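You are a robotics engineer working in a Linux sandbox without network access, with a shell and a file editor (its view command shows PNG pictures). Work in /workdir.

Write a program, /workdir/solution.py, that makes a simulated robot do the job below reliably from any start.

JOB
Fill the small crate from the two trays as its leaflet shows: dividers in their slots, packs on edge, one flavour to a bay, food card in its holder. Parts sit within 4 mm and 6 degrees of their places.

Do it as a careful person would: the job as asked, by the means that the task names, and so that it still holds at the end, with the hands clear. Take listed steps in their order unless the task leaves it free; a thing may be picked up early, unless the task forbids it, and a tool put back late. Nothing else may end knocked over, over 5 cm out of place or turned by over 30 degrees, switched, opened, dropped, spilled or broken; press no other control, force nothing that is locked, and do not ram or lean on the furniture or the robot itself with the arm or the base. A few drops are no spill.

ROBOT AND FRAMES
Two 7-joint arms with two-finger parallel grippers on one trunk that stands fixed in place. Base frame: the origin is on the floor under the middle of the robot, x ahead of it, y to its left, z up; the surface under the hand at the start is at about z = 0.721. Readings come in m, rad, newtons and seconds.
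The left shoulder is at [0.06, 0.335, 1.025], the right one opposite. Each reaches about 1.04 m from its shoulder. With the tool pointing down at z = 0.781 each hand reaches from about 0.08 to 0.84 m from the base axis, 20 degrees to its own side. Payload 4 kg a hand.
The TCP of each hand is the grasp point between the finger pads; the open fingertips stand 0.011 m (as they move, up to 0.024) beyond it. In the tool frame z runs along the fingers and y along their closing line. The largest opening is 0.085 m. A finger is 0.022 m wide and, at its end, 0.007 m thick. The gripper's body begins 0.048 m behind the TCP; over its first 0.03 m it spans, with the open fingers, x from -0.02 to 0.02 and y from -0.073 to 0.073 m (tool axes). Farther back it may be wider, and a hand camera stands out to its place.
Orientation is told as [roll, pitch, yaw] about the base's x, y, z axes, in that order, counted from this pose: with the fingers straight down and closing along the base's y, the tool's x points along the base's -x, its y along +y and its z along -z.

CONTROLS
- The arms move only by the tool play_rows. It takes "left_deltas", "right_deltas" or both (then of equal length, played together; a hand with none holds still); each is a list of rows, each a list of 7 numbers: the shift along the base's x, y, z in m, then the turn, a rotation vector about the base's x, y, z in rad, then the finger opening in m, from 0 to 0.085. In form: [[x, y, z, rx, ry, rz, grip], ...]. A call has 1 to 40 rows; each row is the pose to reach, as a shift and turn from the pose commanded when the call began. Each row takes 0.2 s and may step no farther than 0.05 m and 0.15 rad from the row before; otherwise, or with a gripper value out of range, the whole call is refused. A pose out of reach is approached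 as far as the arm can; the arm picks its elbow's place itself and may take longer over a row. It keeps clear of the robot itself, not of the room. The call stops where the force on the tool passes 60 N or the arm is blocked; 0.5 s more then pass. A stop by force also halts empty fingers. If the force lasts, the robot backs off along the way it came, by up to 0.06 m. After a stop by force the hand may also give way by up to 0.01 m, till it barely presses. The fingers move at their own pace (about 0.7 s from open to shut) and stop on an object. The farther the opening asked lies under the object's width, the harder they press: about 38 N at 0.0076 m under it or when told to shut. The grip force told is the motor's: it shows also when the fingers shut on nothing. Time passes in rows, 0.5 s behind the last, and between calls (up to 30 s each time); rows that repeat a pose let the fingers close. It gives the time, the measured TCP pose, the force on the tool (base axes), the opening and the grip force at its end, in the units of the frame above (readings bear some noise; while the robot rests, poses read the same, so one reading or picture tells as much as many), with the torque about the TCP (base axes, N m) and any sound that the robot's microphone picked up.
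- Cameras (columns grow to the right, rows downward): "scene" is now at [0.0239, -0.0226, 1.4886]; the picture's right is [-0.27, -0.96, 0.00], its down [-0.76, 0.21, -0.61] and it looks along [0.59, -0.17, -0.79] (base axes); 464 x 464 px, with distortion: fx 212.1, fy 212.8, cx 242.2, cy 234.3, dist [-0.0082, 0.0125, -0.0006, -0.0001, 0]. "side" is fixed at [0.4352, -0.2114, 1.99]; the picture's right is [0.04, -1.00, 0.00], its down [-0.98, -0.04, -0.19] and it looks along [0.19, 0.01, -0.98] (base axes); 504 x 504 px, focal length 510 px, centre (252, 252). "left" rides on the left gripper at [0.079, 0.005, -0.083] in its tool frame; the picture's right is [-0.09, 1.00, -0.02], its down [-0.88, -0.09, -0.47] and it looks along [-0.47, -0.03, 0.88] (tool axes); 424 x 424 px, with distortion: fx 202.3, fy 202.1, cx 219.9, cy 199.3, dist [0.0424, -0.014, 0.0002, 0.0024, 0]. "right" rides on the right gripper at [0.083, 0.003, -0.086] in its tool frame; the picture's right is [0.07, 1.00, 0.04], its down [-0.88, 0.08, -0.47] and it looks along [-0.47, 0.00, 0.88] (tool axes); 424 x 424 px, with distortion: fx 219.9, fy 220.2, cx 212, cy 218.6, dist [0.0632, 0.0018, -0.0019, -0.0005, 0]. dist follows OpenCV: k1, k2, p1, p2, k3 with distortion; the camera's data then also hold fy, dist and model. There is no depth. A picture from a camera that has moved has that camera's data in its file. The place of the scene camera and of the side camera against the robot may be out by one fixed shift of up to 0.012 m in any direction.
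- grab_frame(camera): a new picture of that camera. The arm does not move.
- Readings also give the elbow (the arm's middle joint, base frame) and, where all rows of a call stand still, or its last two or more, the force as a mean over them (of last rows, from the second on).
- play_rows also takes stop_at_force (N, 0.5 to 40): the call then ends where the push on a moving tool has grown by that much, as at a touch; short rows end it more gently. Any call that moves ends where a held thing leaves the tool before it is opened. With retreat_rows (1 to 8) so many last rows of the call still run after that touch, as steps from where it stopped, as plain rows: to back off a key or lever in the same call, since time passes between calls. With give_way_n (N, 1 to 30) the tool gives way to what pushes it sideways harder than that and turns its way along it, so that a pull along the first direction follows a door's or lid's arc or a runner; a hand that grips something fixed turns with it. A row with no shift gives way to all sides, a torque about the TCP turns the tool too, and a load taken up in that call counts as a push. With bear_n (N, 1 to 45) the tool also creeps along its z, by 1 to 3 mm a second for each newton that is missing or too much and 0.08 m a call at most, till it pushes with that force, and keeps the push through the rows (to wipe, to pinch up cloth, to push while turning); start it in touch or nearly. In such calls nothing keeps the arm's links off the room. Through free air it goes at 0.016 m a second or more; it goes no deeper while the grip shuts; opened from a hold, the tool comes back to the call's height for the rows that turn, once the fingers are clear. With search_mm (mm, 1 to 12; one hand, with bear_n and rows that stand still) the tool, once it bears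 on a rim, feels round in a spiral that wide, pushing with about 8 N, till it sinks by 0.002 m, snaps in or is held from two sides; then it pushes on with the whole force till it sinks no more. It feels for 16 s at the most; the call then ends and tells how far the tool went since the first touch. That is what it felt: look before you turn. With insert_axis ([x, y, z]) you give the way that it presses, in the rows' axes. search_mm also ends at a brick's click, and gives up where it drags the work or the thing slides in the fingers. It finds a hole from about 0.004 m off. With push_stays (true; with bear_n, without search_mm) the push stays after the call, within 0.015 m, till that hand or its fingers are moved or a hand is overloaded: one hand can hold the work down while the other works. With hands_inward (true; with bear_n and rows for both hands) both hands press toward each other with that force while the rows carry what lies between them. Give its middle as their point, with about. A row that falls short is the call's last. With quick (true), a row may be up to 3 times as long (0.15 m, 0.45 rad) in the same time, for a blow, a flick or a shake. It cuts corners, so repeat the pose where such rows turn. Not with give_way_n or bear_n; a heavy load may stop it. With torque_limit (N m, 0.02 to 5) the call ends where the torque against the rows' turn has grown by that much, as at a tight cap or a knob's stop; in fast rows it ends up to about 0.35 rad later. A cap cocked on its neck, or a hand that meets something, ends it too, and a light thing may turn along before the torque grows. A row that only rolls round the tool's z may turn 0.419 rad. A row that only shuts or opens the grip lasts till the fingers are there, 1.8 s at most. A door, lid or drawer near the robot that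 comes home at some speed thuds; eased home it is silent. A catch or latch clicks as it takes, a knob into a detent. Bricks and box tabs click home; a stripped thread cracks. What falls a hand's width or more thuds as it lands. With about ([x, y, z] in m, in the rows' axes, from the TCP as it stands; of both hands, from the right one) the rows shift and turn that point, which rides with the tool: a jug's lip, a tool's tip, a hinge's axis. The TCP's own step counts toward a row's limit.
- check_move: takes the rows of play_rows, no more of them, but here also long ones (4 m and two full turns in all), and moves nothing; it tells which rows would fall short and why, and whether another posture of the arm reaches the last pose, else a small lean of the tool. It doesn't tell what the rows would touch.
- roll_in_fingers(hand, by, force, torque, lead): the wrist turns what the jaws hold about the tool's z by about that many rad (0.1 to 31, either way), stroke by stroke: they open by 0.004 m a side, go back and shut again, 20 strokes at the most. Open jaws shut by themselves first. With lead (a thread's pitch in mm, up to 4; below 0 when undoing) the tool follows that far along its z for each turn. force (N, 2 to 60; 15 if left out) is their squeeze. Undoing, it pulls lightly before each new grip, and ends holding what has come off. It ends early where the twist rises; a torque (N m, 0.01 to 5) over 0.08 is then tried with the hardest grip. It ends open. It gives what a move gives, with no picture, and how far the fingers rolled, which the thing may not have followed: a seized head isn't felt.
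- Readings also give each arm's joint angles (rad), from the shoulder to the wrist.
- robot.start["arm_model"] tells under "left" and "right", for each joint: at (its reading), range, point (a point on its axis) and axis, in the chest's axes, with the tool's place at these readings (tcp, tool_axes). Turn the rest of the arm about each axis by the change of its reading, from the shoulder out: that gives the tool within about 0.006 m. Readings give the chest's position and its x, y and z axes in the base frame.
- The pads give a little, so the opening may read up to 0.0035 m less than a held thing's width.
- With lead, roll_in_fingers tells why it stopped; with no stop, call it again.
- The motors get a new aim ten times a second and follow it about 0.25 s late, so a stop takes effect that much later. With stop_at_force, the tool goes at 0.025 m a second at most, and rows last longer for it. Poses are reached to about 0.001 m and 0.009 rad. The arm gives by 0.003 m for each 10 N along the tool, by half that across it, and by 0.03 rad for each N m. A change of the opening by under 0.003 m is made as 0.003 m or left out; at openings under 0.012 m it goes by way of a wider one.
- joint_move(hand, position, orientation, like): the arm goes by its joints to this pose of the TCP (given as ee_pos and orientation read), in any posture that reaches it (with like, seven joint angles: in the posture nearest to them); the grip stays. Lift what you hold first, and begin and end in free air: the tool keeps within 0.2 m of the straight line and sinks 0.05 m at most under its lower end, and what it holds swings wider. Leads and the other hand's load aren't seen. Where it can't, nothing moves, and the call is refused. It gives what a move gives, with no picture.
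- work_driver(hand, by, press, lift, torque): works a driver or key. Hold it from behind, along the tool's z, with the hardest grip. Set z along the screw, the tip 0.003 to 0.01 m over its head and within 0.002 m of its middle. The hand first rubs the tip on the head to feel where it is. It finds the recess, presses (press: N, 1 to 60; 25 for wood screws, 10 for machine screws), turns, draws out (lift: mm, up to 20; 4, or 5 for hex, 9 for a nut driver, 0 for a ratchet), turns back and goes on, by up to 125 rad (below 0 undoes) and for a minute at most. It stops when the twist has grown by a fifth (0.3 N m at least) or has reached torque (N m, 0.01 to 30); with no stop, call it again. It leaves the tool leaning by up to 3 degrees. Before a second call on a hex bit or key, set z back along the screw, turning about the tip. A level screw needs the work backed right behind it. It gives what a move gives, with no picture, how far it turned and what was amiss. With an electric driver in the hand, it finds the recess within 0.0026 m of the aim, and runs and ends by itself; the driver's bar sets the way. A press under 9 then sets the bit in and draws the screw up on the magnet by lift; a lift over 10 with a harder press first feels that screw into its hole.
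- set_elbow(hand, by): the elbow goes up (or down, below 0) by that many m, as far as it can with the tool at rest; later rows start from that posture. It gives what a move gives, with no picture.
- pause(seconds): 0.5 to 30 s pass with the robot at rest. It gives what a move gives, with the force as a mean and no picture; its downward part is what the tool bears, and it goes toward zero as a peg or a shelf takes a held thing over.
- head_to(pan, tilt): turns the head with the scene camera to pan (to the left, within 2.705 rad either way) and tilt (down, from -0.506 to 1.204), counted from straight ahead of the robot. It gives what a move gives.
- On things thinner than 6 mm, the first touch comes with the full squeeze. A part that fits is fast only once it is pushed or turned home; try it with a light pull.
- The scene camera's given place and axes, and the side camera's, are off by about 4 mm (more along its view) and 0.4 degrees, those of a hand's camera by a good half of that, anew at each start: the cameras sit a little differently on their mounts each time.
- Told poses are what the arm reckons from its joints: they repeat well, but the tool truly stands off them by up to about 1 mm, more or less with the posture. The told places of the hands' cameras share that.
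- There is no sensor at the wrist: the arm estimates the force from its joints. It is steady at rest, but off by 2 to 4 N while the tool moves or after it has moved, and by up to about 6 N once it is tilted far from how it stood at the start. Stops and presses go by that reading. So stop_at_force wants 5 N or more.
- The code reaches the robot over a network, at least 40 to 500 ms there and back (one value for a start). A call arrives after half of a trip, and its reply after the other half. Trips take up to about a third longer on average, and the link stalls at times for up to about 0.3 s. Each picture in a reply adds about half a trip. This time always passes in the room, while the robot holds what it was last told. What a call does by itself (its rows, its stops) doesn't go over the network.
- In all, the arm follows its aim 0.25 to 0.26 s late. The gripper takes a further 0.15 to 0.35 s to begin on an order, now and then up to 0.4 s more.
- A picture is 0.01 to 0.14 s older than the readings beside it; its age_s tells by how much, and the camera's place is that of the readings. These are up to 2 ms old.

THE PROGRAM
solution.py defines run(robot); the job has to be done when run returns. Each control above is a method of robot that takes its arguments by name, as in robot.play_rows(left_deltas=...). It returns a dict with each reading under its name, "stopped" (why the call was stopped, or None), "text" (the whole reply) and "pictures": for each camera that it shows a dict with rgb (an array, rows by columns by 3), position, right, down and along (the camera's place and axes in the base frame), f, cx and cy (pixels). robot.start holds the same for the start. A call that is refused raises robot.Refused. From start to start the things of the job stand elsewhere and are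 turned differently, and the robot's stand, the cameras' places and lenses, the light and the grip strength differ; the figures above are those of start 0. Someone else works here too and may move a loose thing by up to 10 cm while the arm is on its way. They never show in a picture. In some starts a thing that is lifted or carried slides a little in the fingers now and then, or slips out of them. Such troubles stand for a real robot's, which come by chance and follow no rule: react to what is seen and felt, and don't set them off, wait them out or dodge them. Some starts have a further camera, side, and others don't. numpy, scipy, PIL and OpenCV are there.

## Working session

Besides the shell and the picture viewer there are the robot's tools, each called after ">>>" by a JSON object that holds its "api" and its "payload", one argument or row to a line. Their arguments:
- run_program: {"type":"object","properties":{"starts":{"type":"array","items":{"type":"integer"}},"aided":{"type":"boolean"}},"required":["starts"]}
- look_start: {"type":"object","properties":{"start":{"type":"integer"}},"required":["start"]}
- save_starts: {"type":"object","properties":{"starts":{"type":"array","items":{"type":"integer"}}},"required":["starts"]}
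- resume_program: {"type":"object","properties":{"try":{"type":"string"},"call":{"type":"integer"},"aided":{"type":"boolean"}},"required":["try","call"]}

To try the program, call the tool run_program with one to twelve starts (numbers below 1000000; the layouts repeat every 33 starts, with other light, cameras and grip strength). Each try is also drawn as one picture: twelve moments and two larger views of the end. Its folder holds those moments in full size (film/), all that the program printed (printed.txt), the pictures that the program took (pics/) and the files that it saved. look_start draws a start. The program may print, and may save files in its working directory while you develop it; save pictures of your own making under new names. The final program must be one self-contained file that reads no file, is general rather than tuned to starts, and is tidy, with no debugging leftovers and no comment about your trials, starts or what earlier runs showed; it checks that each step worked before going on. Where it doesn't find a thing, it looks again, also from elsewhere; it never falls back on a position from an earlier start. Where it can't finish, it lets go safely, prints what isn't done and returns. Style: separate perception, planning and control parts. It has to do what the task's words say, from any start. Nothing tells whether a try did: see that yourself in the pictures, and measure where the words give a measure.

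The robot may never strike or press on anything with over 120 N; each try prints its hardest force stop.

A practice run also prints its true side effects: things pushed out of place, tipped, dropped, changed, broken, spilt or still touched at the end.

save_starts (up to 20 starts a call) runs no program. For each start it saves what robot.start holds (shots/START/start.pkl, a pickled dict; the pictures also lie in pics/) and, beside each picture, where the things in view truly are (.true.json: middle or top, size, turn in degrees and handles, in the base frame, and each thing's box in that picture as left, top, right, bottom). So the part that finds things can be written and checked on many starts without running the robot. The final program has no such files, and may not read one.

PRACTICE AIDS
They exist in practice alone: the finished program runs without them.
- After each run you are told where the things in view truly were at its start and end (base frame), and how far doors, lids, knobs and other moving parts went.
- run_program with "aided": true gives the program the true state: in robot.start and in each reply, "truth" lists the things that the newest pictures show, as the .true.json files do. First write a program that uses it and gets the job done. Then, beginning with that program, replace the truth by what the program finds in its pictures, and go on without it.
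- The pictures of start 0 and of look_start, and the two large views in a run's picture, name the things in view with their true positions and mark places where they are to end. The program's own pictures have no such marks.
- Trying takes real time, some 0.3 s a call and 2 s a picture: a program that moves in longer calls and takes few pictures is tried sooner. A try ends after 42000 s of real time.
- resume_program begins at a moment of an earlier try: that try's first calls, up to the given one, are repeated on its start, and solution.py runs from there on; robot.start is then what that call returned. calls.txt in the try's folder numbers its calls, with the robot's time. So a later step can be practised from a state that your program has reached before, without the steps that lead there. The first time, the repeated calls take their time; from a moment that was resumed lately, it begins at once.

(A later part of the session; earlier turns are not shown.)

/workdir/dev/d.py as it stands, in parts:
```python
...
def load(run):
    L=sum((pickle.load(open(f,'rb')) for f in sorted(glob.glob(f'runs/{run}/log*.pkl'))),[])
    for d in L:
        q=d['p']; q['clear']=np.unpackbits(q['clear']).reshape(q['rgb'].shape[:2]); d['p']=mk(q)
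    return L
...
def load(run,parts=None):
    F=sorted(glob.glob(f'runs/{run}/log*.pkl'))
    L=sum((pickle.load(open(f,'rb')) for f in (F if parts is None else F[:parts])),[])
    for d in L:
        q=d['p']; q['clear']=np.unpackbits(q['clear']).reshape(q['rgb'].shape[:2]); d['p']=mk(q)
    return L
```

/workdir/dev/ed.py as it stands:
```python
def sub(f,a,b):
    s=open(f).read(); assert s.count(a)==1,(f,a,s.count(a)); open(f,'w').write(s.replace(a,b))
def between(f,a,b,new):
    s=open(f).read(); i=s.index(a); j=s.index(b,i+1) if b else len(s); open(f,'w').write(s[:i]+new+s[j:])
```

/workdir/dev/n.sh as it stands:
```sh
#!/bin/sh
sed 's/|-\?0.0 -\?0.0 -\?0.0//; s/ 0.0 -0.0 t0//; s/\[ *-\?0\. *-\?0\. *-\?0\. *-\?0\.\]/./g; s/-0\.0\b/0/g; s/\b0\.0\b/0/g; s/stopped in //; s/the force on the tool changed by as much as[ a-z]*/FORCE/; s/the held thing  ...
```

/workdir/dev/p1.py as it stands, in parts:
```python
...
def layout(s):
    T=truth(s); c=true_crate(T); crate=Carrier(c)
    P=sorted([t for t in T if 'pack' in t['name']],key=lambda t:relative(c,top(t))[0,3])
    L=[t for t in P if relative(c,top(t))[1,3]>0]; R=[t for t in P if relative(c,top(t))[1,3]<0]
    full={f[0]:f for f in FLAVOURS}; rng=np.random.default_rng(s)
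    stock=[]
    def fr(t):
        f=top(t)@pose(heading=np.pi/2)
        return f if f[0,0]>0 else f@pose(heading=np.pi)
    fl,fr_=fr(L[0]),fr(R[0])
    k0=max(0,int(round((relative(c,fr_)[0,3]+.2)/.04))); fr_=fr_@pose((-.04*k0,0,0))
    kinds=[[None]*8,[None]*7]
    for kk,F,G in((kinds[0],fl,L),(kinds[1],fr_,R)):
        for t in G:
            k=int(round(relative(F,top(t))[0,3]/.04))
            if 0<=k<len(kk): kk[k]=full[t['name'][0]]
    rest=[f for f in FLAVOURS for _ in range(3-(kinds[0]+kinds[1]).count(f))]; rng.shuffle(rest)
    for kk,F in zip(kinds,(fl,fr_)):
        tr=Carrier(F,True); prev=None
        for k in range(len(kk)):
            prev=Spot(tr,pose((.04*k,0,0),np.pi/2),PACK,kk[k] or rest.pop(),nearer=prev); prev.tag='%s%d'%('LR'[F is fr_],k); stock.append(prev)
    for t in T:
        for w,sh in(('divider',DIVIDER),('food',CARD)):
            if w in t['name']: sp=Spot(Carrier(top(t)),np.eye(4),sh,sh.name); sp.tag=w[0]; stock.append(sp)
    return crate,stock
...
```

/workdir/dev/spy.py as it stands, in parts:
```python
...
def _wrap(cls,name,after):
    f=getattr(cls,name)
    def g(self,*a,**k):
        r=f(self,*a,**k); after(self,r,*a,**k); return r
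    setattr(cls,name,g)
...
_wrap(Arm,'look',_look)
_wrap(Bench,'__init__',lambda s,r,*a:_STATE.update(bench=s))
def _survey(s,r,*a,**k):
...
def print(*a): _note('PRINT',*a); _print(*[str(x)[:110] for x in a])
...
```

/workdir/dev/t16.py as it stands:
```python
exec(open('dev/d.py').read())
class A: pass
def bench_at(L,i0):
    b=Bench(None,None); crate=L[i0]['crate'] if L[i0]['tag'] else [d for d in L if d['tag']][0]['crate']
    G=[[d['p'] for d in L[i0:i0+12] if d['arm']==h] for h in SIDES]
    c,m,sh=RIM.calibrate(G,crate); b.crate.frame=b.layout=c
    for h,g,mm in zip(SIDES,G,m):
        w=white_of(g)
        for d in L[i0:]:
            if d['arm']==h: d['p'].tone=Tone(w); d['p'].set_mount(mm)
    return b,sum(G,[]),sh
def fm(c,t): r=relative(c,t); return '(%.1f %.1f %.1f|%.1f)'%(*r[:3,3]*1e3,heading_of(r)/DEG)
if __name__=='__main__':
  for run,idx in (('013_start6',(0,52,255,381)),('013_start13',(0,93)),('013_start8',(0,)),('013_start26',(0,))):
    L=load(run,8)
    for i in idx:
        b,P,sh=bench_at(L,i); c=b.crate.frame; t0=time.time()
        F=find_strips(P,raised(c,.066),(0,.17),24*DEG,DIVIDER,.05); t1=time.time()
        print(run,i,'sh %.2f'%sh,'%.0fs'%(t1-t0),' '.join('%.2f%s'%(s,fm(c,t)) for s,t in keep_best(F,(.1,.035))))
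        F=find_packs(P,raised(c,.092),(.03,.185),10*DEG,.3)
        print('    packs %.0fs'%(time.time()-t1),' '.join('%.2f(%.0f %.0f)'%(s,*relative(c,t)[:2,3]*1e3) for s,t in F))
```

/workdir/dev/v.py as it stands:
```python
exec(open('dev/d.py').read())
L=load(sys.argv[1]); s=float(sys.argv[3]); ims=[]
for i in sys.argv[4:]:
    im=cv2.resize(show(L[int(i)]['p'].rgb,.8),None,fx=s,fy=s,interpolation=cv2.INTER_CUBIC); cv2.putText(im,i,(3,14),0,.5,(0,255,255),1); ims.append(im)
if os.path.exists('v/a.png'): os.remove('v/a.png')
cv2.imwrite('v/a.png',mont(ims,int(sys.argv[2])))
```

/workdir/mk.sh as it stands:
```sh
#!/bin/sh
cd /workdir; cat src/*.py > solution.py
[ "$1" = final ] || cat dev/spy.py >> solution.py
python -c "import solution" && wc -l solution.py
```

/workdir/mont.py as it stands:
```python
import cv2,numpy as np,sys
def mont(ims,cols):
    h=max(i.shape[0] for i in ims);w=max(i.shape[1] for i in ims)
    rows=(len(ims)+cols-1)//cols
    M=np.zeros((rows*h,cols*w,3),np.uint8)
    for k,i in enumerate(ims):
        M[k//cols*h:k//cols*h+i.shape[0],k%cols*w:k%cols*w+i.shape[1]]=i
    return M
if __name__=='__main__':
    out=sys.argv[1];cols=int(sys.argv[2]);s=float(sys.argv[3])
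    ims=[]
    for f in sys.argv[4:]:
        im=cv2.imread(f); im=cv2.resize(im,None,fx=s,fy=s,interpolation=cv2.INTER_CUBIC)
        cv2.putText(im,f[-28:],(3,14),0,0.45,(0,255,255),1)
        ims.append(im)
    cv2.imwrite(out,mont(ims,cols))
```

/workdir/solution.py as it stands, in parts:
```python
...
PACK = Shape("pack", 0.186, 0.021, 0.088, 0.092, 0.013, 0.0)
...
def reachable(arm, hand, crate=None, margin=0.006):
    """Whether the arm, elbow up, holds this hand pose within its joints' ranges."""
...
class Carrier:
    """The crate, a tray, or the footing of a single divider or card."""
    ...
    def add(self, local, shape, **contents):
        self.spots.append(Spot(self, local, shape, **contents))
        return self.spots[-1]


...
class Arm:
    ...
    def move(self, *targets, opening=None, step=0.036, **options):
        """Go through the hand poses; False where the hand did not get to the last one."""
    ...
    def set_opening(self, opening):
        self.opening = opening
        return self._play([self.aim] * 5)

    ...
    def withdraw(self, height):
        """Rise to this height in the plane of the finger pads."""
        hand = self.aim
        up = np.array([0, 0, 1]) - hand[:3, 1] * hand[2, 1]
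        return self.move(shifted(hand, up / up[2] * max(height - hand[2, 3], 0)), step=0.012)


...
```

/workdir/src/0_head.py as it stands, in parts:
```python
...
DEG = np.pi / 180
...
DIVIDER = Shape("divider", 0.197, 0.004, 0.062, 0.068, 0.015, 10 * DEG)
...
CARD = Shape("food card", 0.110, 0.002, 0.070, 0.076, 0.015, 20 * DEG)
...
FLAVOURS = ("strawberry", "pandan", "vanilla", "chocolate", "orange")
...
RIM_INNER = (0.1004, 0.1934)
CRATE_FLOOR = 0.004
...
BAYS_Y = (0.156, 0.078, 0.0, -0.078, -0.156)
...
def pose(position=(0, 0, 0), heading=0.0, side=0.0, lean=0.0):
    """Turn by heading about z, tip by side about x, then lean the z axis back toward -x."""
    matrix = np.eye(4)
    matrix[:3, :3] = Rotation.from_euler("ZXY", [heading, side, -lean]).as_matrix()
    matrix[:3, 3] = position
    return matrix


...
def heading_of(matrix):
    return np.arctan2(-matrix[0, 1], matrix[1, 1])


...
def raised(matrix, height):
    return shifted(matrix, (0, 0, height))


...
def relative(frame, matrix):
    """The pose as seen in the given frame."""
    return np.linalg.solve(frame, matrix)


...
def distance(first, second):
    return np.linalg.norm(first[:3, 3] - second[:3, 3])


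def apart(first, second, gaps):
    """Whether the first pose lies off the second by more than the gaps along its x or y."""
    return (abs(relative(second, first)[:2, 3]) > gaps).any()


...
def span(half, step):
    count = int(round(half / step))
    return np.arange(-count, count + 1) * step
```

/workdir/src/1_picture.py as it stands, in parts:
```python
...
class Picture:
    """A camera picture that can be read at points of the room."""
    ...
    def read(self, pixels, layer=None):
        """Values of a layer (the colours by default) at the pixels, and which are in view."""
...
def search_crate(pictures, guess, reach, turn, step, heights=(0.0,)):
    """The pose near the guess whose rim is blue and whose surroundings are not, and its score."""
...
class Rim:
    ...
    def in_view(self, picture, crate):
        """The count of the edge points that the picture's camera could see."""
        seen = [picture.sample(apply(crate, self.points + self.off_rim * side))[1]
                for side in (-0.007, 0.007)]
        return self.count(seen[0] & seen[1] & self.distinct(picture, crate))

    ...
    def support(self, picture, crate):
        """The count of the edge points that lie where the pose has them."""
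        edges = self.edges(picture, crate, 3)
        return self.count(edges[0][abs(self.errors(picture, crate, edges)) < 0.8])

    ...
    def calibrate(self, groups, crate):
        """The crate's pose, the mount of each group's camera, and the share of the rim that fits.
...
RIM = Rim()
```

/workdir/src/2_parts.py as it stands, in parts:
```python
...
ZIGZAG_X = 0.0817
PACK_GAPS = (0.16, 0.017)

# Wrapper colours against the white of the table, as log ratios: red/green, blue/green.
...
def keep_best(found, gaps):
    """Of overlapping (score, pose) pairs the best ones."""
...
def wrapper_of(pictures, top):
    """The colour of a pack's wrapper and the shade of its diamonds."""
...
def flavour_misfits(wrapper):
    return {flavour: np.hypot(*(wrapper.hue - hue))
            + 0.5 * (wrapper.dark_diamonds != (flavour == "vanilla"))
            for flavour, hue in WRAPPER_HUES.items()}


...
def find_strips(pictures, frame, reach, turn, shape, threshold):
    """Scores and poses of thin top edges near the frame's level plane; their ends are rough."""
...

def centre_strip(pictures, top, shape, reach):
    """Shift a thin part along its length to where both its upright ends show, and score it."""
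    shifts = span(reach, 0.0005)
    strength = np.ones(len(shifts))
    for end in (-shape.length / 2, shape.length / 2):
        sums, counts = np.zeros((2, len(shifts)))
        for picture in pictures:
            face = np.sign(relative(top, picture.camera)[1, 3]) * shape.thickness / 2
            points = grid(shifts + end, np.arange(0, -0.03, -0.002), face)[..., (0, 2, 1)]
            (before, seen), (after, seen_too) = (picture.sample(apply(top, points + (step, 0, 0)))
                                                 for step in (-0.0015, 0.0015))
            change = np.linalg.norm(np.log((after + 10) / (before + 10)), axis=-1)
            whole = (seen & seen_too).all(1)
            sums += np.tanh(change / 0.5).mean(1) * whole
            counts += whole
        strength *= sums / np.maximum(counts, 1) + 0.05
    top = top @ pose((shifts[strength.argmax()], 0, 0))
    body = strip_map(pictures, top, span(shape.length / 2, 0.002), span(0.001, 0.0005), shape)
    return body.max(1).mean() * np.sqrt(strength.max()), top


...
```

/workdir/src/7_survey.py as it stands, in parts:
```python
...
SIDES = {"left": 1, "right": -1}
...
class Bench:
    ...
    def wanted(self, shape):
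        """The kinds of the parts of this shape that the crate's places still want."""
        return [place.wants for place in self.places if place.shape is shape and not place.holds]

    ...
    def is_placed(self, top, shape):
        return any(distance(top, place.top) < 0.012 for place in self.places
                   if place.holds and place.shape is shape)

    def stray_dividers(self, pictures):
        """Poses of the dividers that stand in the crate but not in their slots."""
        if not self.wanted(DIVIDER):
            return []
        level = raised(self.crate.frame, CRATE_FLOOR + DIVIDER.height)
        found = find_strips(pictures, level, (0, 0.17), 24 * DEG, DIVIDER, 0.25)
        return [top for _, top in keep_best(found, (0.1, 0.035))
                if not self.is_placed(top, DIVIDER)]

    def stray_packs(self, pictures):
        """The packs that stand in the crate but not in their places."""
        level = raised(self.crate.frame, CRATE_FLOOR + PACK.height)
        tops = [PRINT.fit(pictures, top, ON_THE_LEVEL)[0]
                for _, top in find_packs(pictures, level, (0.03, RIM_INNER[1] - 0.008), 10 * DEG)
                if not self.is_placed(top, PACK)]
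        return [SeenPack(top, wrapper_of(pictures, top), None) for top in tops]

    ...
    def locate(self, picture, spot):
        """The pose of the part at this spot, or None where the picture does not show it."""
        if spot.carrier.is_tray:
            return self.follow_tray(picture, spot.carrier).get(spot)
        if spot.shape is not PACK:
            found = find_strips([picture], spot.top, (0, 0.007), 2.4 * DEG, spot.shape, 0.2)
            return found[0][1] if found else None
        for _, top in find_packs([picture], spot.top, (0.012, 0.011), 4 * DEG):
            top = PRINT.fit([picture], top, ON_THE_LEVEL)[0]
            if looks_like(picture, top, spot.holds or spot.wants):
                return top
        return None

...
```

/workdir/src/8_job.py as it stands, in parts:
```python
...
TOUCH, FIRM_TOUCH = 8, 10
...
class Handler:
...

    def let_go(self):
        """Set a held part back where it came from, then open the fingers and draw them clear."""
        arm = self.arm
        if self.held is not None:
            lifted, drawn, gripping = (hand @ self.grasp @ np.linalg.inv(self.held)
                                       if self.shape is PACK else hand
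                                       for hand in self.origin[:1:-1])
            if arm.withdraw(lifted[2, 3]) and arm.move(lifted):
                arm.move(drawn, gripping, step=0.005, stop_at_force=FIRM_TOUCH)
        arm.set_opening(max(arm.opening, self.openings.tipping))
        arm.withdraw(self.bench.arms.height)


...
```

```bash
cd /workdir; sed -n 186,189p runs/013_start6/notes.txt | dev/n.sh; cat > dev/t17.py <<'EOF'
exec(open('dev/t16.py').read().split("if __name__")[0])
L=load('013_start6',8)
for i in (0,52,310):
    b,P,sh=bench_at(L,i); c=b.crate.frame
    for sub in ((0,),(1,),(0,1),(0,1,2,3),(4,5),(6,7),(6,7,8,9),(10,11)):
        F=find_strips([P[k] for k in sub],raised(c,.066),(0,.17),24*DEG,DIVIDER,.1)
        print(i,sub,' '.join('%.2f(%.1f|%.1f)'%(s,relative(c,t)[1,3]*1e3,heading_of(relative(c,t))/DEG) for s,t in keep_best(F,(.1,.035))))
EOF
python dev/t17.py
```

```text
 locate #345 divider 3 NONE
 crate #346 True 1.4 2.3 0|-0.5 0 0 65 24
 locate #346 divider 3 0 1.0 0 TRUE card 0 -1.1 0.4|-0.1
survey t 2159.3 crate 751.5 113.7 722.6|8.1 0 0 [-0.6 2.6 -5.5 0.3 0.3 0.2] [ 0. 2.1 1.9 0.2 0.3 -0.4]
0 (0,) 
0 (1,) 
0 (0, 1) 
0 (0, 1, 2, 3) 
0 (4, 5) 
0 (6, 7) 
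0 (6, 7, 8, 9) 
0 (10, 11) 
52 (0,) 0.53(108.4|-15.6)
52 (1,) 0.57(108.4|-15.6)
52 (0, 1) 0.52(108.4|-15.6)
52 (0, 1, 2, 3) 0.31(109.3|-15.6)
52 (4, 5) 0.31(109.8|-15.6)
52 (6, 7) 0.15(106.4|-15.6)
52 (6, 7, 8, 9) 0.36(106.9|-15.6)
52 (10, 11) 
310 (0,) 0.67(108.4|-15.6) 0.52(-36.5|-0.0)
310 (1,) 0.83(-36.5|-0.0) 0.69(108.4|-15.6) 0.67(40.5|-0.0)
310 (0, 1) 0.65(108.4|-15.6) 0.53(-36.5|-0.0) 0.10(40.0|-0.0)
310 (0, 1, 2, 3) 0.43(108.8|-15.6) 0.38(-36.5|-0.0) 0.11(40.0|-0.0)
310 (4, 5) 0.44(41.0|-0.0) 0.33(109.8|-15.6) 0.16(-36.0|-0.0)
310 (6, 7) 0.68(37.0|-0.0) 0.48(-40.0|-0.0) 0.17(106.4|-15.6)
310 (6, 7, 8, 9) 0.61(36.5|-0.0) 0.51(-40.0|-0.0) 0.41(106.4|-15.6)
310 (10, 11) 0.78(-40.5|-0.0) 0.22(36.5|-0.0)
```

```bash
cd /workdir; python - <<'EOF'
exec(open('dev/ed.py').read())
f='src/7_survey.py'
sub(f,'''        found = find_strips(pictures, level, (0, 0.17), 24 * DEG, DIVIDER, 0.25)
''','''        found = [pair for picture in pictures
                 if abs(heading_of(relative(level, picture.hand))) < 20 * DEG
                 for pair in find_strips([picture], level, (0, 0.17), 24 * DEG, DIVIDER, 0.33)]
''')
f='src/8_job.py'
between(f,'    def let_go','\n\n# ====','''    def let_go(self):
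        """Set a held part back where it came from, then open the fingers and draw them clear."""
        arm, at = self.arm, self.origin
        if self.held is not None:
            high = raised(at.lifted, 0.03)
            arm.withdraw(high[2, 3])
            arm.move(high if reachable(arm.name, high) else at.lifted)
            arm.move(at.lifted, at.drawn, at.gripping, step=0.005, stop_at_force=FIRM_TOUCH)
        arm.set_opening(max(arm.opening, self.openings.tipping))
        arm.withdraw(self.bench.arms.height)
''')
sub('dev/spy.py',"_wrap(Bench,'__init__',lambda s,r,*a:_STATE.update(bench=s))","""def _bench(s,r,*a):
    _STATE.update(bench=s)
    for p in s.places[:_DONE]: p.holds=p.wants
_wrap(Bench,'__init__',_bench)""")
sub('mk.sh','cat dev/spy.py >> solution.py','{ cat dev/spy.py; echo "_DONE=${1:-0}"; } >> solution.py')
EOF
./mk.sh; sed -n 121,125p runs/013_start6/calls.txt | cut -c1-200; sed -n 307,311p runs/013_start13/calls.txt | cut -c1-200; grep -h 'left the tool' runs/*/printed.txt runs/*/calls.txt | head -2 | cut -c1-300
```

```text
1652 solution.py
121 261.1 s play_rows
122 263.3 s play_rows
123 265.2 s play_rows
124 266.2 s play_rows
125 270.4 s play_rows
307 800.7 s play_rows
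308 803.7 s play_rows
309 805.9 s play_rows
310 807.1 s play_rows
311 811.2 s play_rows
Not done: lifting: stopped in row 5 (left hand): the held thing left the tool; the commanded pose is now the measured one
```

>>> {"api": "resume_program", "payload": {
  "try": "013_start6",
  "call": 124,
  "aided": true
}}

```text
start 6: the program ran to its end; ended at 2492 s after 951 calls; force stops 0; side effects: none; picture: runs/014_start6/film.png
truly, at the start (base frame, m): small blue crate middle [0.746, 0.112, 0.773], turned -82.0 degrees; card divider middle [0.555, 0.194, 0.76], turned -80.0 degrees; card divider middle [0.592, -0.019, 0.76], turned 100.0 degrees; card divider middle [0.527, 0.189, 0.76], turned -80.0 degrees; card divider middle [0.563, -0.024, 0.76], turned 100.0 degrees; food card middle [0.516, 0.078, 0.764], turned 100.0 degrees; vanilla tray pack middle [0.473, 0.42, 0.771], turned -80.0 degrees; strawberry tray pack middle [0.513, 0.427, 0.771], turned -80.0 degrees; pandan tray pack middle [0.552, 0.434, 0.771], turned -80.0 degrees; chocolate tray pack middle [0.592, 0.44, 0.771], turned -80.0 degrees; strawberry tray pack middle [0.631, 0.447, 0.771], turned -80.0 degrees; orange tray pack middle [0.67, 0.454, 0.771], turned -80.0 degrees; vanilla tray pack middle [0.749, 0.467, 0.771], turned -80.0 degrees; pandan tray pack middle [0.71, 0.46, 0.771], turned -80.0 degrees; chocolate tray pack middle [0.572, -0.252, 0.771], turned 98.0 degrees; pandan tray pack middle [0.651, -0.241, 0.771], turned -82.0 degrees
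truly, at the end (base frame, m): small blue crate middle [0.746, 0.112, 0.773], turned -82.0 degrees; card divider middle [0.555, 0.194, 0.76], turned -80.0 degrees; card divider middle [0.592, -0.019, 0.76], turned 100.0 degrees; card divider middle [0.717, 0.234, 0.806], turned -179.0 degrees; card divider middle [0.563, -0.024, 0.76], turned 100.0 degrees; food card middle [0.516, 0.077, 0.764], turned 100.0 degrees; vanilla tray pack middle [0.473, 0.42, 0.771], turned -80.0 degrees; strawberry tray pack middle [0.513, 0.427, 0.771], turned -80.0 degrees; pandan tray pack middle [0.552, 0.434, 0.771], turned -80.0 degrees; chocolate tray pack middle [0.592, 0.44, 0.771], turned -80.0 degrees; strawberry tray pack middle [0.631, 0.447, 0.771], turned -80.0 degrees; orange tray pack middle [0.67, 0.454, 0.771], turned -80.0 degrees; vanilla tray pack middle [0.749, 0.467, 0.771], turned -80.0 degrees; pandan tray pack middle [0.71, 0.46, 0.771], turned -80.0 degrees; chocolate tray pack middle [0.572, -0.252, 0.771], turned 98.0 degrees; pandan tray pack middle [0.651, -0.241, 0.771], turned -82.0 degrees
divider 1: the divider is gripped far off its middle
divider 1: the divider slipped out while carrying
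divider 2: the divider is gripped far off its middle
divider 2: the divider is not to be seen where it stood
divider 2: the divider is not to be seen where it stood
divider 2: the divider is not to be seen where it stood
divider 3: the divider is not to be seen where it stood
divider 3: the divider is not to be seen where it stood
divider 3: the divider is not to be seen where it stood
divider 3: the divider is not to be seen where it stood
divider 4: the divider is not to be seen where it stood
divider 4: the divider is not to be seen where it stood
divider 4: the divider is not to be seen where it stood
divider 4: the divider is not to be seen where it stood
Stopped: too many parts could not be placed
Not in place: divider 2, divider 3, divider 4, strawberry pack 1, strawberry pack 2, strawberry pack 3, pandan
```

```bash
cd /workdir; grep -v '^    [^d]' runs/014_start6/notes.txt | head -42 | dev/n.sh
```

```text
survey t 376.4 crate 750.7 112.3 723.4|8.3 0 0 [ 1. 1.5 -6.8 -0.1 -0. 0.1 0.7] [ 1.6 1.8 0.4 -0.1 0. -0.2 0.8]
 divider -181.3 108.8 68.0|91.2 0 0 TRUE card 0.4 0.6 -0.4|0.5
 divider -176.3 -107.1 68.0|91.2 0 0 TRUE card 0.2 -0.2 -0.4|0.5
 divider -204.7 -107.7 68.0|91.2 0 0 TRUE card 0 0.7 -0.4|0.5
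 divider 29.7 106.4 66.0|-15.6 0 0 
T call 50 t 384.7 divider left lean 10 . . [ 30. 106.] > [ 0. 117.]
 locate #22 0 3.0 0|-0.6 0 0
 crate #23 True 0.2 1.3 0|0.1 0 0 63 53
 held #23 0 0 0 w 4.0 f 21
PRINT divider 1: the divider is gripped far off its middle
 crate #35 True 0.1 -1.4 0|-0.1 0 0 116 74
 locate #35 divider 1 NONE
 crate #36 True 0.1 2.1 0|0.1 0 0 60 66
 locate #36 divider 1 NONE
 crate #37 True 0 -0.1 0 58 68
 locate #37 divider 1 NONE
 crate #38 True -0.3 -1.2 0 69 71
 locate #38 divider 1 NONE
 crate #39 True 0.6 -0.2 0|0.1 0 0 130 53
 locate #39 divider 1 NONE
survey t 549.9 crate 751.3 111.6 723.7|8.4 0 0 [ 0.9 1.2 -6.7 -0.1 -0. 0.1 0.7] [ 1.7 1.8 -0.4 -0.1 -0. -0.3 0.7]
 divider -181.6 109.9 68.0|91.1 0 0 TRUE card 0.4 0.6 -0.7|0.5
 divider -176.9 -106.0 68.0|91.1 0 0 TRUE card 0.2 -0.2 -0.7|0.5
 divider -205.4 -106.6 68.0|91.1 0 0 TRUE card 0 0.7 -0.7|0.5
 divider 31.5 108.5 66.0|-16.2 0 0 
T call 122 t 558.1 divider left lean 10 . . [ 32. 109.] > [ 0. 117.]
 locate #50 0 1.5 0|-0.6 0 0
 ! 128 left t 573.0 row 6 (left hand): SLIP [] [-0.6, -0.1, -0.3] tip [ -4. 120. 185.]
PRINT divider 1: the divider slipped out while carrying
 crate #62 True 0.3 -0.9 0 116 74
 locate #62 divider 1 NONE
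 crate #63 True 0 2.0 0|0.1 0 0 55 65
 locate #63 divider 1 0.1 2.0 0|-2.4 0 0
survey t 698.4 crate 750.7 113.1 723.7|8.3 0 0 [ 0.7 1.5 -6.3 -0. -0. 0.2 0.7] [ 1.7 2.1 -0.4 -0.1 -0. -0.2 0.7]
 divider -180.9 108.0 68.0|91.2 0 0 TRUE card 0.4 1.1 -0.7|0.5
 divider -176.3 -108.4 68.0|91.2 0 0 TRUE card 0.7 -0.2 -0.7|0.5
 divider -204.9 -108.5 68.0|91.2 0 0 TRUE card 0 0.7 -0.7|0.5
 divider 22.0 122.0 66.0|-10.2 0 0 
T call 182 t 698.4 divider left lean 10 . . [ 22. 122.] > [-0. 39.]
 locate #74 0.1 -2.0 0|2.4 0 0
 crate #75 True -0.1 0.2 0 77 44
 held #75 0 0 0 w 4.0 f 20
```

```bash
cd /workdir; cat > dev/t18.py <<'EOF'
exec(open('dev/d.py').read())
for run in sys.argv[1:]:
    L=load(run,4); out={}
    for i,d in enumerate(L):
        for k,t in d.get('spots',[]):
            if k not in FLAVOURS:
                sh=CARD if k==CARD.name else DIVIDER
                F=find_strips([d['p']],t,(0,.007),2.4*DEG,sh,.02)
                w='place' if relative(d['crate'],t)[0,3]>-.13 else 'rack'
                out.setdefault(k[0]+w,[]).append('%d:%.2f'%(i,F[0][0] if F else 0))
    print(run); [print('  ',k,*v[:24]) for k,v in out.items()]
EOF
python dev/t18.py 013_start8 013_start13 013_start26 014_start6; python dev/v.py 014_start6 4 1 22 23 50 63
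```

```text
013_start8
   drack 22:0.83 25:0.82 28:0.96 31:0.86
   dplace 24:0.97 27:0.96 30:0.95 33:0.96
   frack 98:0.99
   fplace 100:0.72 101:0.94
013_start13
   drack 22:0.83 25:0.93 28:0.88 31:0.81
   dplace 24:0.74 27:0.81 30:0.82 33:0.85
013_start26
   drack 22:0.96 25:0.92 28:0.95 29:0.96 32:0.88
   dplace 24:0.92 27:0.90 31:0.91 34:0.90
   frack 100:0.91
   fplace 102:0.61 103:0.86
014_start6
   dplace 22:0.61 35:0.00 36:0.04 37:0.04 38:0.03 39:0.00 50:0.70 62:0.00 63:0.35 74:0.23 87:0.00 88:0.00 89:0.00 90:0.00 91:0.00 102:0.15 114:0.00 115:0.00 116:0.00 117:0.00 118:0.00 129:0.14 141:0.00 142:0.00
```

View /workdir/v/a.png

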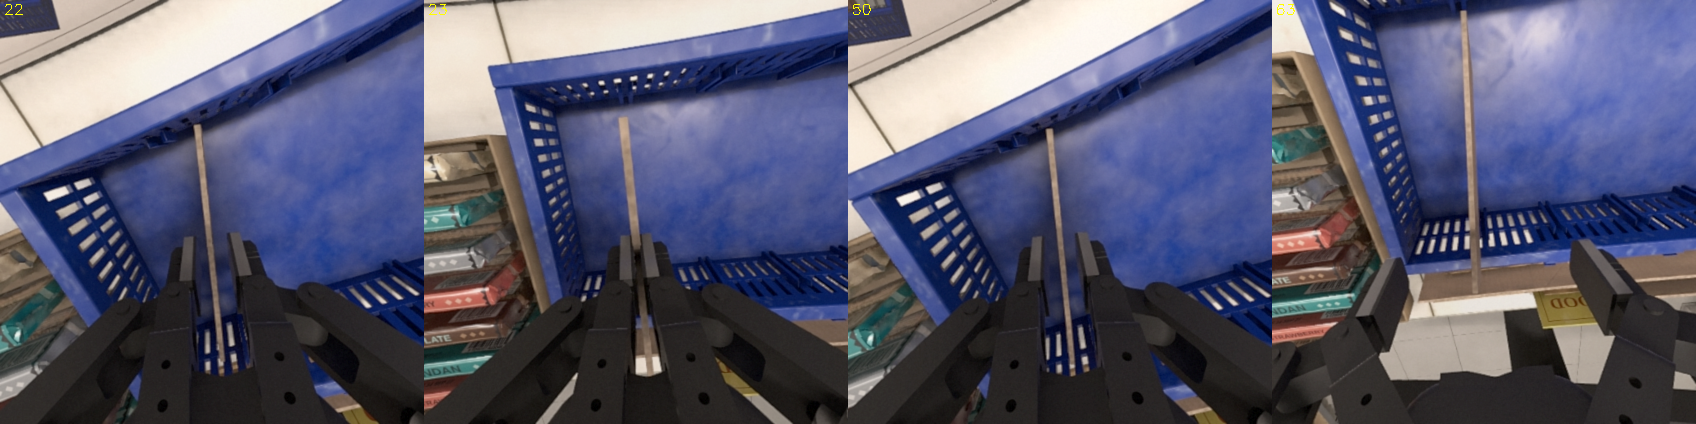

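```bash
cd /workdir; python - <<'EOF'
exec(open('dev/ed.py').read())
f='src/7_survey.py'
between(f,'    def stray_dividers','    def stray_packs','''    def stray_dividers(self, pictures):
        """Poses of the dividers that two pictures show in the crate but not in their slots."""
        if not self.wanted(DIVIDER):
            return []
        level = raised(self.crate.frame, CRATE_FLOOR + DIVIDER.height)
        found = [pair for picture in pictures
                 if abs(heading_of(relative(level, picture.hand))) < 20 * DEG
                 for pair in find_dividers_across(picture, level)]
        return [top for _, top in keep_best(found, DIVIDER_GAPS) if not self.is_placed(top, DIVIDER)
                and sum(distance(top, other) < 0.005 for _, other in found) > 1]

''')
sub(f,'''            found = find_strips([picture], spot.top, (0, 0.007), 2.4 * DEG, spot.shape, 0.2)
''','''            found = find_strips([picture], spot.top, (0, 0.007), 2.4 * DEG, spot.shape,
                                0.4 if spot.wants else 0.25)
''')
f='src/2_parts.py'
sub(f,'PACK_GAPS = (0.16, 0.017)\n','PACK_GAPS, DIVIDER_GAPS = (0.16, 0.017), (0.1, 0.03)\n')
sub(f,'def centre_strip(','''def find_dividers_across(picture, level):
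    """Scores and poses of the dividers that span the crate, whose frame is raised to their tops."""
    found = []
    for y in BAYS_Y:
        for score, top in find_strips([picture], level @ pose((0, y, 0)), (0, 0.04), 24 * DEG,
                                      DIVIDER, 0.35):
            local = relative(level, top)
            found.append((score, top @ pose((-local[0, 3] / local[0, 0], 0, 0))))
    return [(score, top) for score, top in keep_best(found, DIVIDER_GAPS)
            if not apart(top, level, RIM_INNER)]


def centre_strip(''')
EOF
./mk.sh
```

```text
1665 solution.py
```

>>> {"api": "resume_program", "payload": {
  "try": "013_start6",
  "call": 124,
  "aided": true
}}

```text
start 6: the program ran to its end; ended at 524 s after 106 calls; force stops 0; side effects: none; picture: runs/015_start6/film.png
truly, at the start (base frame, m): small blue crate middle [0.746, 0.112, 0.773], turned -82.0 degrees; card divider middle [0.555, 0.194, 0.76], turned -80.0 degrees; card divider middle [0.592, -0.019, 0.76], turned 100.0 degrees; card divider middle [0.527, 0.189, 0.76], turned -80.0 degrees; card divider middle [0.563, -0.024, 0.76], turned 100.0 degrees; food card middle [0.516, 0.078, 0.764], turned 100.0 degrees; vanilla tray pack middle [0.473, 0.42, 0.771], turned -80.0 degrees; strawberry tray pack middle [0.513, 0.427, 0.771], turned -80.0 degrees; pandan tray pack middle [0.552, 0.434, 0.771], turned -80.0 degrees; chocolate tray pack middle [0.592, 0.44, 0.771], turned -80.0 degrees; strawberry tray pack middle [0.631, 0.447, 0.771], turned -80.0 degrees; orange tray pack middle [0.67, 0.454, 0.771], turned -80.0 degrees; vanilla tray pack middle [0.749, 0.467, 0.771], turned -80.0 degrees; pandan tray pack middle [0.71, 0.46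, 0.771], turned -80.0 degrees; chocolate tray pack middle [0.572, -0.252, 0.771], turned 98.0 degrees; pandan tray pack middle [0.651, -0.241, 0.771], turned -82.0 degrees
truly, at the end (base frame, m): small blue crate middle [0.746, 0.112, 0.773], turned -82.0 degrees; card divider middle [0.746, 0.152, 0.758], turned -172.0 degrees; card divider middle [0.768, -0.003, 0.758], turned 8.0 degrees; card divider middle [0.734, 0.229, 0.758], turned -172.0 degrees; card divider middle [0.757, 0.074, 0.758], turned -172.0 degrees; food card middle [0.516, 0.077, 0.764], turned 100.0 degrees; vanilla tray pack middle [0.473, 0.42, 0.771], turned -80.0 degrees; strawberry tray pack middle [0.513, 0.427, 0.771], turned -80.0 degrees; pandan tray pack middle [0.552, 0.434, 0.771], turned -80.0 degrees; chocolate tray pack middle [0.592, 0.44, 0.771], turned -80.0 degrees; strawberry tray pack middle [0.631, 0.447, 0.771], turned -80.0 degrees; orange tray pack middle [0.67, 0.454, 0.771], turned -80.0 degrees; vanilla tray pack middle [0.749, 0.467, 0.771], turned -80.0 degrees; pandan tray pack middle [0.71, 0.46, 0.771], turned -80.0 degrees; chocolate tray pack middle [0.572, -0.252, 0.771], turned 98.0 degrees; pandan tray pack middle [0.651, -0.241, 0.771], turned -82.0 degrees
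ion.py", line 1635, in _flav
    m=flavour_misfits([p],r); i=FLAVOURS.index(k); return ' fl %.2f'%(m[i]-np.delete(m,i).min())
TypeError: flavour_misfits() takes 1 positional argument but 2 were given
```

```bash
cd /workdir; python - <<'EOF'
exec(open('dev/ed.py').read())
sub('dev/spy.py',"m=flavour_misfits([p],r); i=FLAVOURS.index(k); return ' fl %.2f'%(m[i]-np.delete(m,i).min())","m=flavour_misfits(wrapper_of([p],r)); return ' fl %.2f'%(m.pop(k)-min(m.values()))")
EOF
./mk.sh 18
```

```text
1665 solution.py
```

>>> {"api": "resume_program", "payload": {
  "try": "013_start13",
  "call": 310,
  "aided": true
}}

```text
start 13: the program ran to its end; ended at 1853 s after 379 calls; force stops 0; side effects: none; picture: runs/016_start13/film.png
truly, at the start (base frame, m): small blue crate middle [0.745, -0.075, 0.765], turned -93.0 degrees; card divider middle [0.594, 0.042, 0.752], turned -93.0 degrees; card divider middle [0.582, -0.173, 0.752], turned 87.0 degrees; card divider middle [0.565, 0.044, 0.752], turned -93.0 degrees; card divider middle [0.553, -0.172, 0.752], turned 87.0 degrees; food card middle [0.541, -0.059, 0.756], turned 85.0 degrees; vanilla tray pack middle [0.567, 0.333, 0.763], turned -100.0 degrees; strawberry tray pack middle [0.607, 0.326, 0.763], turned -100.0 degrees; pandan tray pack middle [0.646, 0.32, 0.763], turned -100.0 degrees; chocolate tray pack middle [0.686, 0.313, 0.763], turned -100.0 degrees; strawberry tray pack middle [0.725, 0.306, 0.763], turned -100.0 degrees; orange tray pack middle [0.765, 0.3, 0.763], turned -100.0 degrees; vanilla tray pack middle [0.598, -0.405, 0.763], turned 87.0 degrees; pandan tray pack middle [0.638, -0.407, 0.763], turned 87.0 degrees; chocolate tray pack middle [0.518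, -0.402, 0.763], turned 88.0 degrees; pandan tray pack middle [0.718, -0.41, 0.763], turned -92.0 degrees
truly, at the end (base frame, m): small blue crate middle [0.745, -0.075, 0.765], turned -93.0 degrees; card divider middle [0.742, -0.193, 0.75], turned 177.0 degrees; card divider middle [0.746, -0.115, 0.75], turned -3.0 degrees; card divider middle [0.756, 0.041, 0.75], turned 177.0 degrees; card divider middle [0.752, -0.037, 0.75], turned -3.0 degrees; food card middle [0.633, -0.069, 0.802], turned 87.0 degrees; vanilla tray pack middle [0.747, -0.099, 0.763], turned 177.0 degrees; strawberry tray pack middle [0.76, 0.104, 0.763], turned 177.0 degrees; pandan tray pack middle [0.755, 0.025, 0.763], turned 176.0 degrees; chocolate tray pack middle [0.743, -0.177, 0.763], turned 176.0 degrees; strawberry tray pack middle [0.759, 0.08, 0.763], turned 177.0 degrees; orange tray pack middle [0.74, -0.231, 0.763], turned 177.0 degrees; vanilla tray pack middle [0.751, -0.052, 0.763], turned -4.0 degrees; pandan tray pack middle [0.755, 0.003, 0.763], turned -4.0 degrees; chocolate tray pack middle [0.746, -0.13, 0.763], turned -3.0 degrees; pandan tray pack middle [0.753, -0.022, 0.763], turned 177.0 degrees
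orange pack 3: no such part is seen within reach
orange pack 3: no such part is seen within reach
orange pack 3: no such part is seen within reach
orange pack 3: no such part is seen within reach
Not in place: orange pack 3.
```

```bash
cd /workdir; grep -v 'crate #\|NONE' runs/016_start13/notes.txt | head -9 | dev/n.sh; sed -i 's/Spot(tr,pose((.04\*k,0,0),np.pi\/2),PACK,kk\[k\] or rest.pop(),nearer=prev)/Spot(tr,pose((.04*k,0,0),np.pi\/2),PACK,kk[k] or rest.pop(),nearer=prev)/' dev/p1.py; python dev/p1.py > v/p1.txt; sed 's/ [LRB][0-9]>[a-zLRB][0-9]*[lr][0-9]*\( \|$\)/ /g; s/ [LRB][0-9]>[a-zLRB][0-9]*[lr][0-9]*\( \|$\)/ /g' v/p1.txt | grep '(' | cut -c1-200
```

```text
survey t 977.5 crate 748.8 -76.4 715.4|-3.4 0 0 [ 1.6 2.2 -2.1 0.3 -0.2 0.2 1. ] [-0.4 -0.1 -1. 0. -0.1 0.2 1. ]
 food card -206.9 4.8 76.0|88.8 0 0 TRUE food 0.1 1.6 -0.4|0.6
 orange 50.4 367.5 109.3|84.2 0 0 
PRINT orange pack 3: no such part is seen within reach
survey t 1174.0 crate 749.0 -76.6 715.2|-3.4 0 0 [ 1. 1.4 -1.1 0.2 -0.1 0.2 1. ] [-0.1 0.2 -1.3 0. -0.1 0.2 1. ]
 food card -206.6 5.2 76.0|88.7 0 0 TRUE food 0.1 2.1 -0.2|0.6
 orange 50.6 367.6 108.2|84.2 0 0 
PRINT orange pack 3: no such part is seen within reach
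survey t 1371.6 crate 748.7 -77.0 715.9|-3.5 0 0 [ 1.4 2.2 -2.5 0.3 -0.2 0.2 1. ] [-0.2 0.3 -1.2 0.1 -0.1 0.2 1. ]
0 23 3s L4>sr40(1,1,0) L2>pr25(1,1,0) R6>vr10(1,1,0) L5>R0r40(7,6,0) L6>R5r45(13,10,0) L7>R1r45(24,11,8) L3>cr25(6,6,0)
1 20 2s R4>sr35(2,2,0) R5>vr20(6,6,0) R6>or10(11,10,0)
2 20 2s R6>cr10(2,2,0)
3 20 2s L7>pl5(3,3,0)
5 20 2s R6>or5(2,2,0)
6 21 3s R4>sr45(1,1,0) L7>vl10(1,1,0) R5>R0r0(3,3,0) R6>cr20(9,8,0)
8 21 3s L7>vl25(2,2,0) 
10 21 2s L7>pl15(4,4,0) 
11 20 2s L7>sl0(5,4,1)
13 22 3s L6>L0l10(5,4,1) L7>vl25(11,9,0) L0>or25(3,3,0) 
14 20 3s R5>sr25(6,4,2) R4>cr15(1,1,0) R6>or10(12,10,0)
16 20 3s L7>pl30(6,4,2) L6>vl15(2,2,0) 
19 23 3s L4>sr45(2,2,0) L5>R3r45(11,8,0) L6>L2l10(18,11,4) L7>L1l0(26,11,12) L3>cr25(6,6,0)
20 21 3s L6>vr40(3,3,0) L3>cr20(1,1,0) L7>cl35(17,11,2) L5>L0l0(1,1,0) 
21 23 3s R6>sr20(2,2,0) L4>sl25(4,4,0) L5>R2r45(9,7,0) L6>L2l5(17,11,3) L7>L1l5(24,11,10) L2>cr25(7,7,0) L3>cr25(13,11,1)
23 21 3s L4>sl25(2,2,0) L6>pr45(5,4,1) L7>R4r45(15,11,0) L3>cr25(1,1,0) L5>or25(12,11,0)
24 20 2s L6>pl10(1,1,0) L7>vl20(5,5,0) L5>ol45(2,2,0)
26 21 2s R6>L4l45(3,3,0) R5>or15(4,4,0)
27 20 3s L7>cl25(5,4,1) L6>ol40(1,1,0)
28 20 3s L7>vl15(1,1,0) R6>vr15(5,4,1) R5>cr5(1,1,0) L5>ol45(2,1,0)
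29 20 2s R5>or10(1,1,0) R6>or10(6,6,0)
30 20 3s L6>cl35(2,2,0) L7>cl40(10,8,0) L5>or20(7,7,0)
32 20 3s L5>or15(3,3,0) L7>or15(13,11,1)
```

```bash
cd /workdir; ./mk.sh 18; cat >> solution.py <<'EOF'
def _mem(s,r,*a):
    c=pose((.7478,-.0768,.7159),-3.2*DEG); t=Carrier(c@pose((-.0451,.3815,.0915),82.8*DEG),True)
    for k in range(-4,4): t.add(pose((0,-.04*k,0)),PACK)
    s.trays['left']=t
_wrap(Bench,'__init__',_mem)
EOF
```

```text
1665 solution.py
```

>>> {"api": "resume_program", "payload": {
  "try": "013_start13",
  "call": 310
}}

```text
start 13: the program ran to its end; ended at 991 s after 82 calls; force stops 0; side effects: none; picture: runs/017_start13/film.png
truly, at the start (base frame, m): small blue crate middle [0.745, -0.075, 0.765], turned -93.0 degrees; card divider middle [0.594, 0.042, 0.752], turned -93.0 degrees; card divider middle [0.582, -0.173, 0.752], turned 87.0 degrees; card divider middle [0.565, 0.044, 0.752], turned -93.0 degrees; card divider middle [0.553, -0.172, 0.752], turned 87.0 degrees; food card middle [0.541, -0.059, 0.756], turned 85.0 degrees; vanilla tray pack middle [0.567, 0.333, 0.763], turned -100.0 degrees; strawberry tray pack middle [0.607, 0.326, 0.763], turned -100.0 degrees; pandan tray pack middle [0.646, 0.32, 0.763], turned -100.0 degrees; chocolate tray pack middle [0.686, 0.313, 0.763], turned -100.0 degrees; strawberry tray pack middle [0.725, 0.306, 0.763], turned -100.0 degrees; orange tray pack middle [0.765, 0.3, 0.763], turned -100.0 degrees; vanilla tray pack middle [0.598, -0.405, 0.763], turned 87.0 degrees; pandan tray pack middle [0.638, -0.407, 0.763], turned 87.0 degrees; chocolate tray pack middle [0.518, -0.402, 0.763], turned 88.0 degrees; pandan tray pack middle [0.718, -0.41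, 0.763], turned -92.0 degrees
truly, at the end (base frame, m): small blue crate middle [0.745, -0.075, 0.765], turned -93.0 degrees; card divider middle [0.742, -0.193, 0.75], turned 177.0 degrees; card divider middle [0.746, -0.115, 0.75], turned -3.0 degrees; card divider middle [0.757, 0.041, 0.75], turned 177.0 degrees; card divider middle [0.752, -0.037, 0.75], turned -3.0 degrees; food card middle [0.541, -0.059, 0.756], turned 86.0 degrees; vanilla tray pack middle [0.747, -0.099, 0.763], turned 177.0 degrees; strawberry tray pack middle [0.76, 0.104, 0.763], turned 177.0 degrees; pandan tray pack middle [0.755, 0.025, 0.763], turned 176.0 degrees; chocolate tray pack middle [0.743, -0.177, 0.763], turned 176.0 degrees; strawberry tray pack middle [0.759, 0.08, 0.763], turned 177.0 degrees; orange tray pack middle [0.74, -0.231, 0.763], turned 177.0 degrees; vanilla tray pack middle [0.751, -0.052, 0.763], turned -4.0 degrees; pandan tray pack middle [0.755, 0.003, 0.763], turned -4.0 degrees; chocolate tray pack middle [0.746, -0.13, 0.763], turned -3.0 degrees; pandan tray pack middle [0.753, -0.022, 0.763], turned 177.0 degrees
Stopped: the hands' cameras do not show the crate's rim
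Not in place: orange pack 3, food card.
```

```bash
cd /workdir; grep -v 'crate #\|None' runs/017_start13/notes.txt | head -24 | dev/n.sh; tail -1 runs/017_start13/notes.txt
```

```text
PRINT Stopped: the hands' cameras do not show the crate's rim
PRINT Not in place: orange pack 3, food card.
end t 990.5 cpu 8.053936634 err [(0.036, [0.51, 0.24, 1.48, 0.38])]
end t 990.5 cpu 8.053936634 err [(0.036, [0.51, 0.24, 1.48, 0.38])]
```

```bash
cd /workdir; cat > dev/t19.py <<'EOF'
exec(open('dev/t16.py').read().split("if __name__")[0])
c=pose((.7487,-.0768,.7155),-3.4*DEG)
for run in ('016_start13','017_start13'):
    L=load(run,1)
    for i0 in (0,12,24):
        G=[[d['p'] for d in L[i0:i0+12] if d['arm']==h] for h in SIDES]
        cc,m,sh=RIM.calibrate(G,c)
        print(run,i0,sh,fm(c,cc),[(int(RIM.support(p,cc).sum()),int(RIM.in_view(p,cc).sum())) for p in sum(G,[])])
EOF
python dev/t19.py; python dev/v.py 017_start13 4 1 0 1 4 7
```

```text
016_start13 0 0.8282704462746601 (0.1 0.4 0.0|-0.0) [(345, 450), (240, 266), (294, 363), (169, 230), (250, 303), (170, 227), (421, 445), (228, 273), (297, 374), (188, 240), (259, 322), (202, 236)]
016_start13 12 0.8449769585253456 (0.0 0.1 -1.4|-0.1) [(74, 91), (39, 36), (46, 73), (153, 194), (82, 89), (82, 84), (148, 152), (57, 83), (79, 84), (259, 311), (68, 72), (119, 119)]
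016_start13 24 0.16875000000000015 (0.1 0.2 0.0|-0.0) [(0, 0), (0, 0), (369, 430), (217, 245), (304, 345), (184, 220), (268, 293), (186, 215), (39, 45), (0, 0), (388, 436), (213, 254)]
017_start13 0 0.8376965140123035 (0.0 0.4 0.4|0.1) [(371, 450), (251, 266), (314, 361), (190, 231), (249, 302), (185, 228), (419, 443), (251, 273), (331, 375), (200, 240), (273, 324), (224, 236)]
017_start13 12 0.8888672824501701 (0.2 0.4 0.0|-0.0) [(318, 366), (200, 217), (264, 346), (163, 182), (236, 273), (153, 158), (376, 414), (258, 284), (317, 365), (247, 275), (346, 408), (243, 256)]
017_start13 24 0.8514944142247178 (0.0 0.3 0.4|-0.0) [(315, 415), (276, 371), (250, 305), (194, 271), (302, 338), (214, 282), (312, 349), (191, 273), (235, 278), (144, 193), (251, 298), (165, 192)]
```

View /workdir/v/a.png

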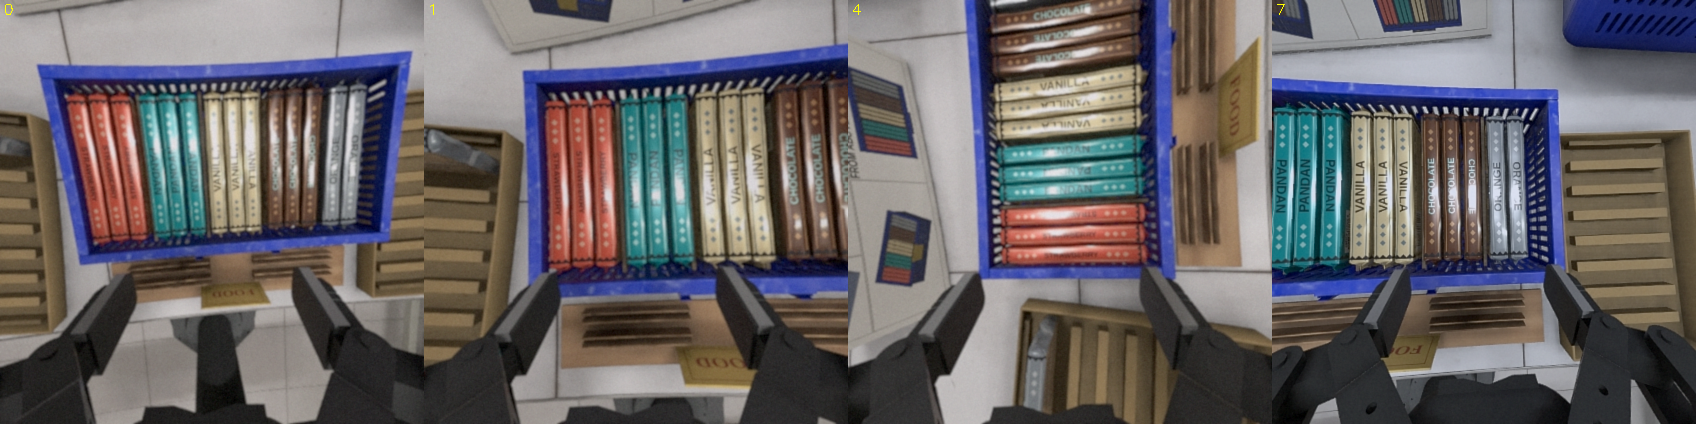

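```bash
cd /workdir; ls runs/017_start13/pics | grep scene; cat > dev/t19.py <<'EOF'
exec(open('dev/t16.py').read().split("if __name__")[0])
def scene_pic(f):
    d=json.load(open(f.replace('.png','.json'))); d['rgb']=cv2.imread(f)[:,:,::-1]; return Picture(d)
c=pose((.7487,-.0768,.7155),-3.4*DEG)
for run in ('017_start13','016_start13'):
    L=load(run,1)
    for i0,f in zip((0,12,24) if '017' in run else (0,),sorted(glob.glob(f'runs/{run}/pics/*scene.png'))[-3:]):
        S=[scene_pic(f)]
        a,_=search_crate(S,pose((.68,0,.72)),(.25,.42),40*DEG,.016); a,s=search_crate(S,a,(.03,.03),6*DEG,.004)
        G=[[d['p'] for d in L[i0:i0+12] if d['arm']==h] for h in SIDES]
        b,s2=search_crate(sum(G,[]),a,(.028,.028),3*DEG,.004,span(.016,.004))
        cc,m,sh=RIM.calibrate(G,b)
        print(run,i0,fm(c,a),'%.2f'%s,fm(c,b),'%.2f'%s2,fm(c,cc),'%.2f'%sh,m[:,:3].ravel()*1e3)
EOF
python dev/t19.py
```

```text
362_scene.json
362_scene.png
390_scene.json
390_scene.png
418_scene.json
418_scene.png
017_start13 0 (3.5 -3.0 4.5|-0.3) 0.95 (-4.5 -3.5 -11.5|-1.2) 0.67 (-5.9 -4.9 -0.4|-0.8) 0.39 [  0.46   5.19 -13.33  -1.49   3.91 -12.79]
017_start13 12 (3.5 -3.0 4.5|-0.3) 0.96 (7.5 -2.8 -11.5|0.6) 0.65 (4.2 -2.9 -1.9|0.2) 0.54 [  1.06   5.99 -12.97   2.04   2.45 -12.93]
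017_start13 24 (3.5 -3.0 4.5|-0.3) 0.96 (-4.5 -3.5 -11.5|-0.3) 0.64 (-3.9 -1.8 -2.1|0.3) 0.36 [  2.39   3.02 -13.44   1.55   5.45 -11.76]
016_start13 0 (3.5 -3.0 4.5|-0.3) 0.95 (-0.5 -3.2 -7.5|0.6) 0.67 (0.1 0.4 -0.1|-0.0) 0.82 [ 1.63  2.18 -2.14 -0.37 -0.13 -0.96]
```

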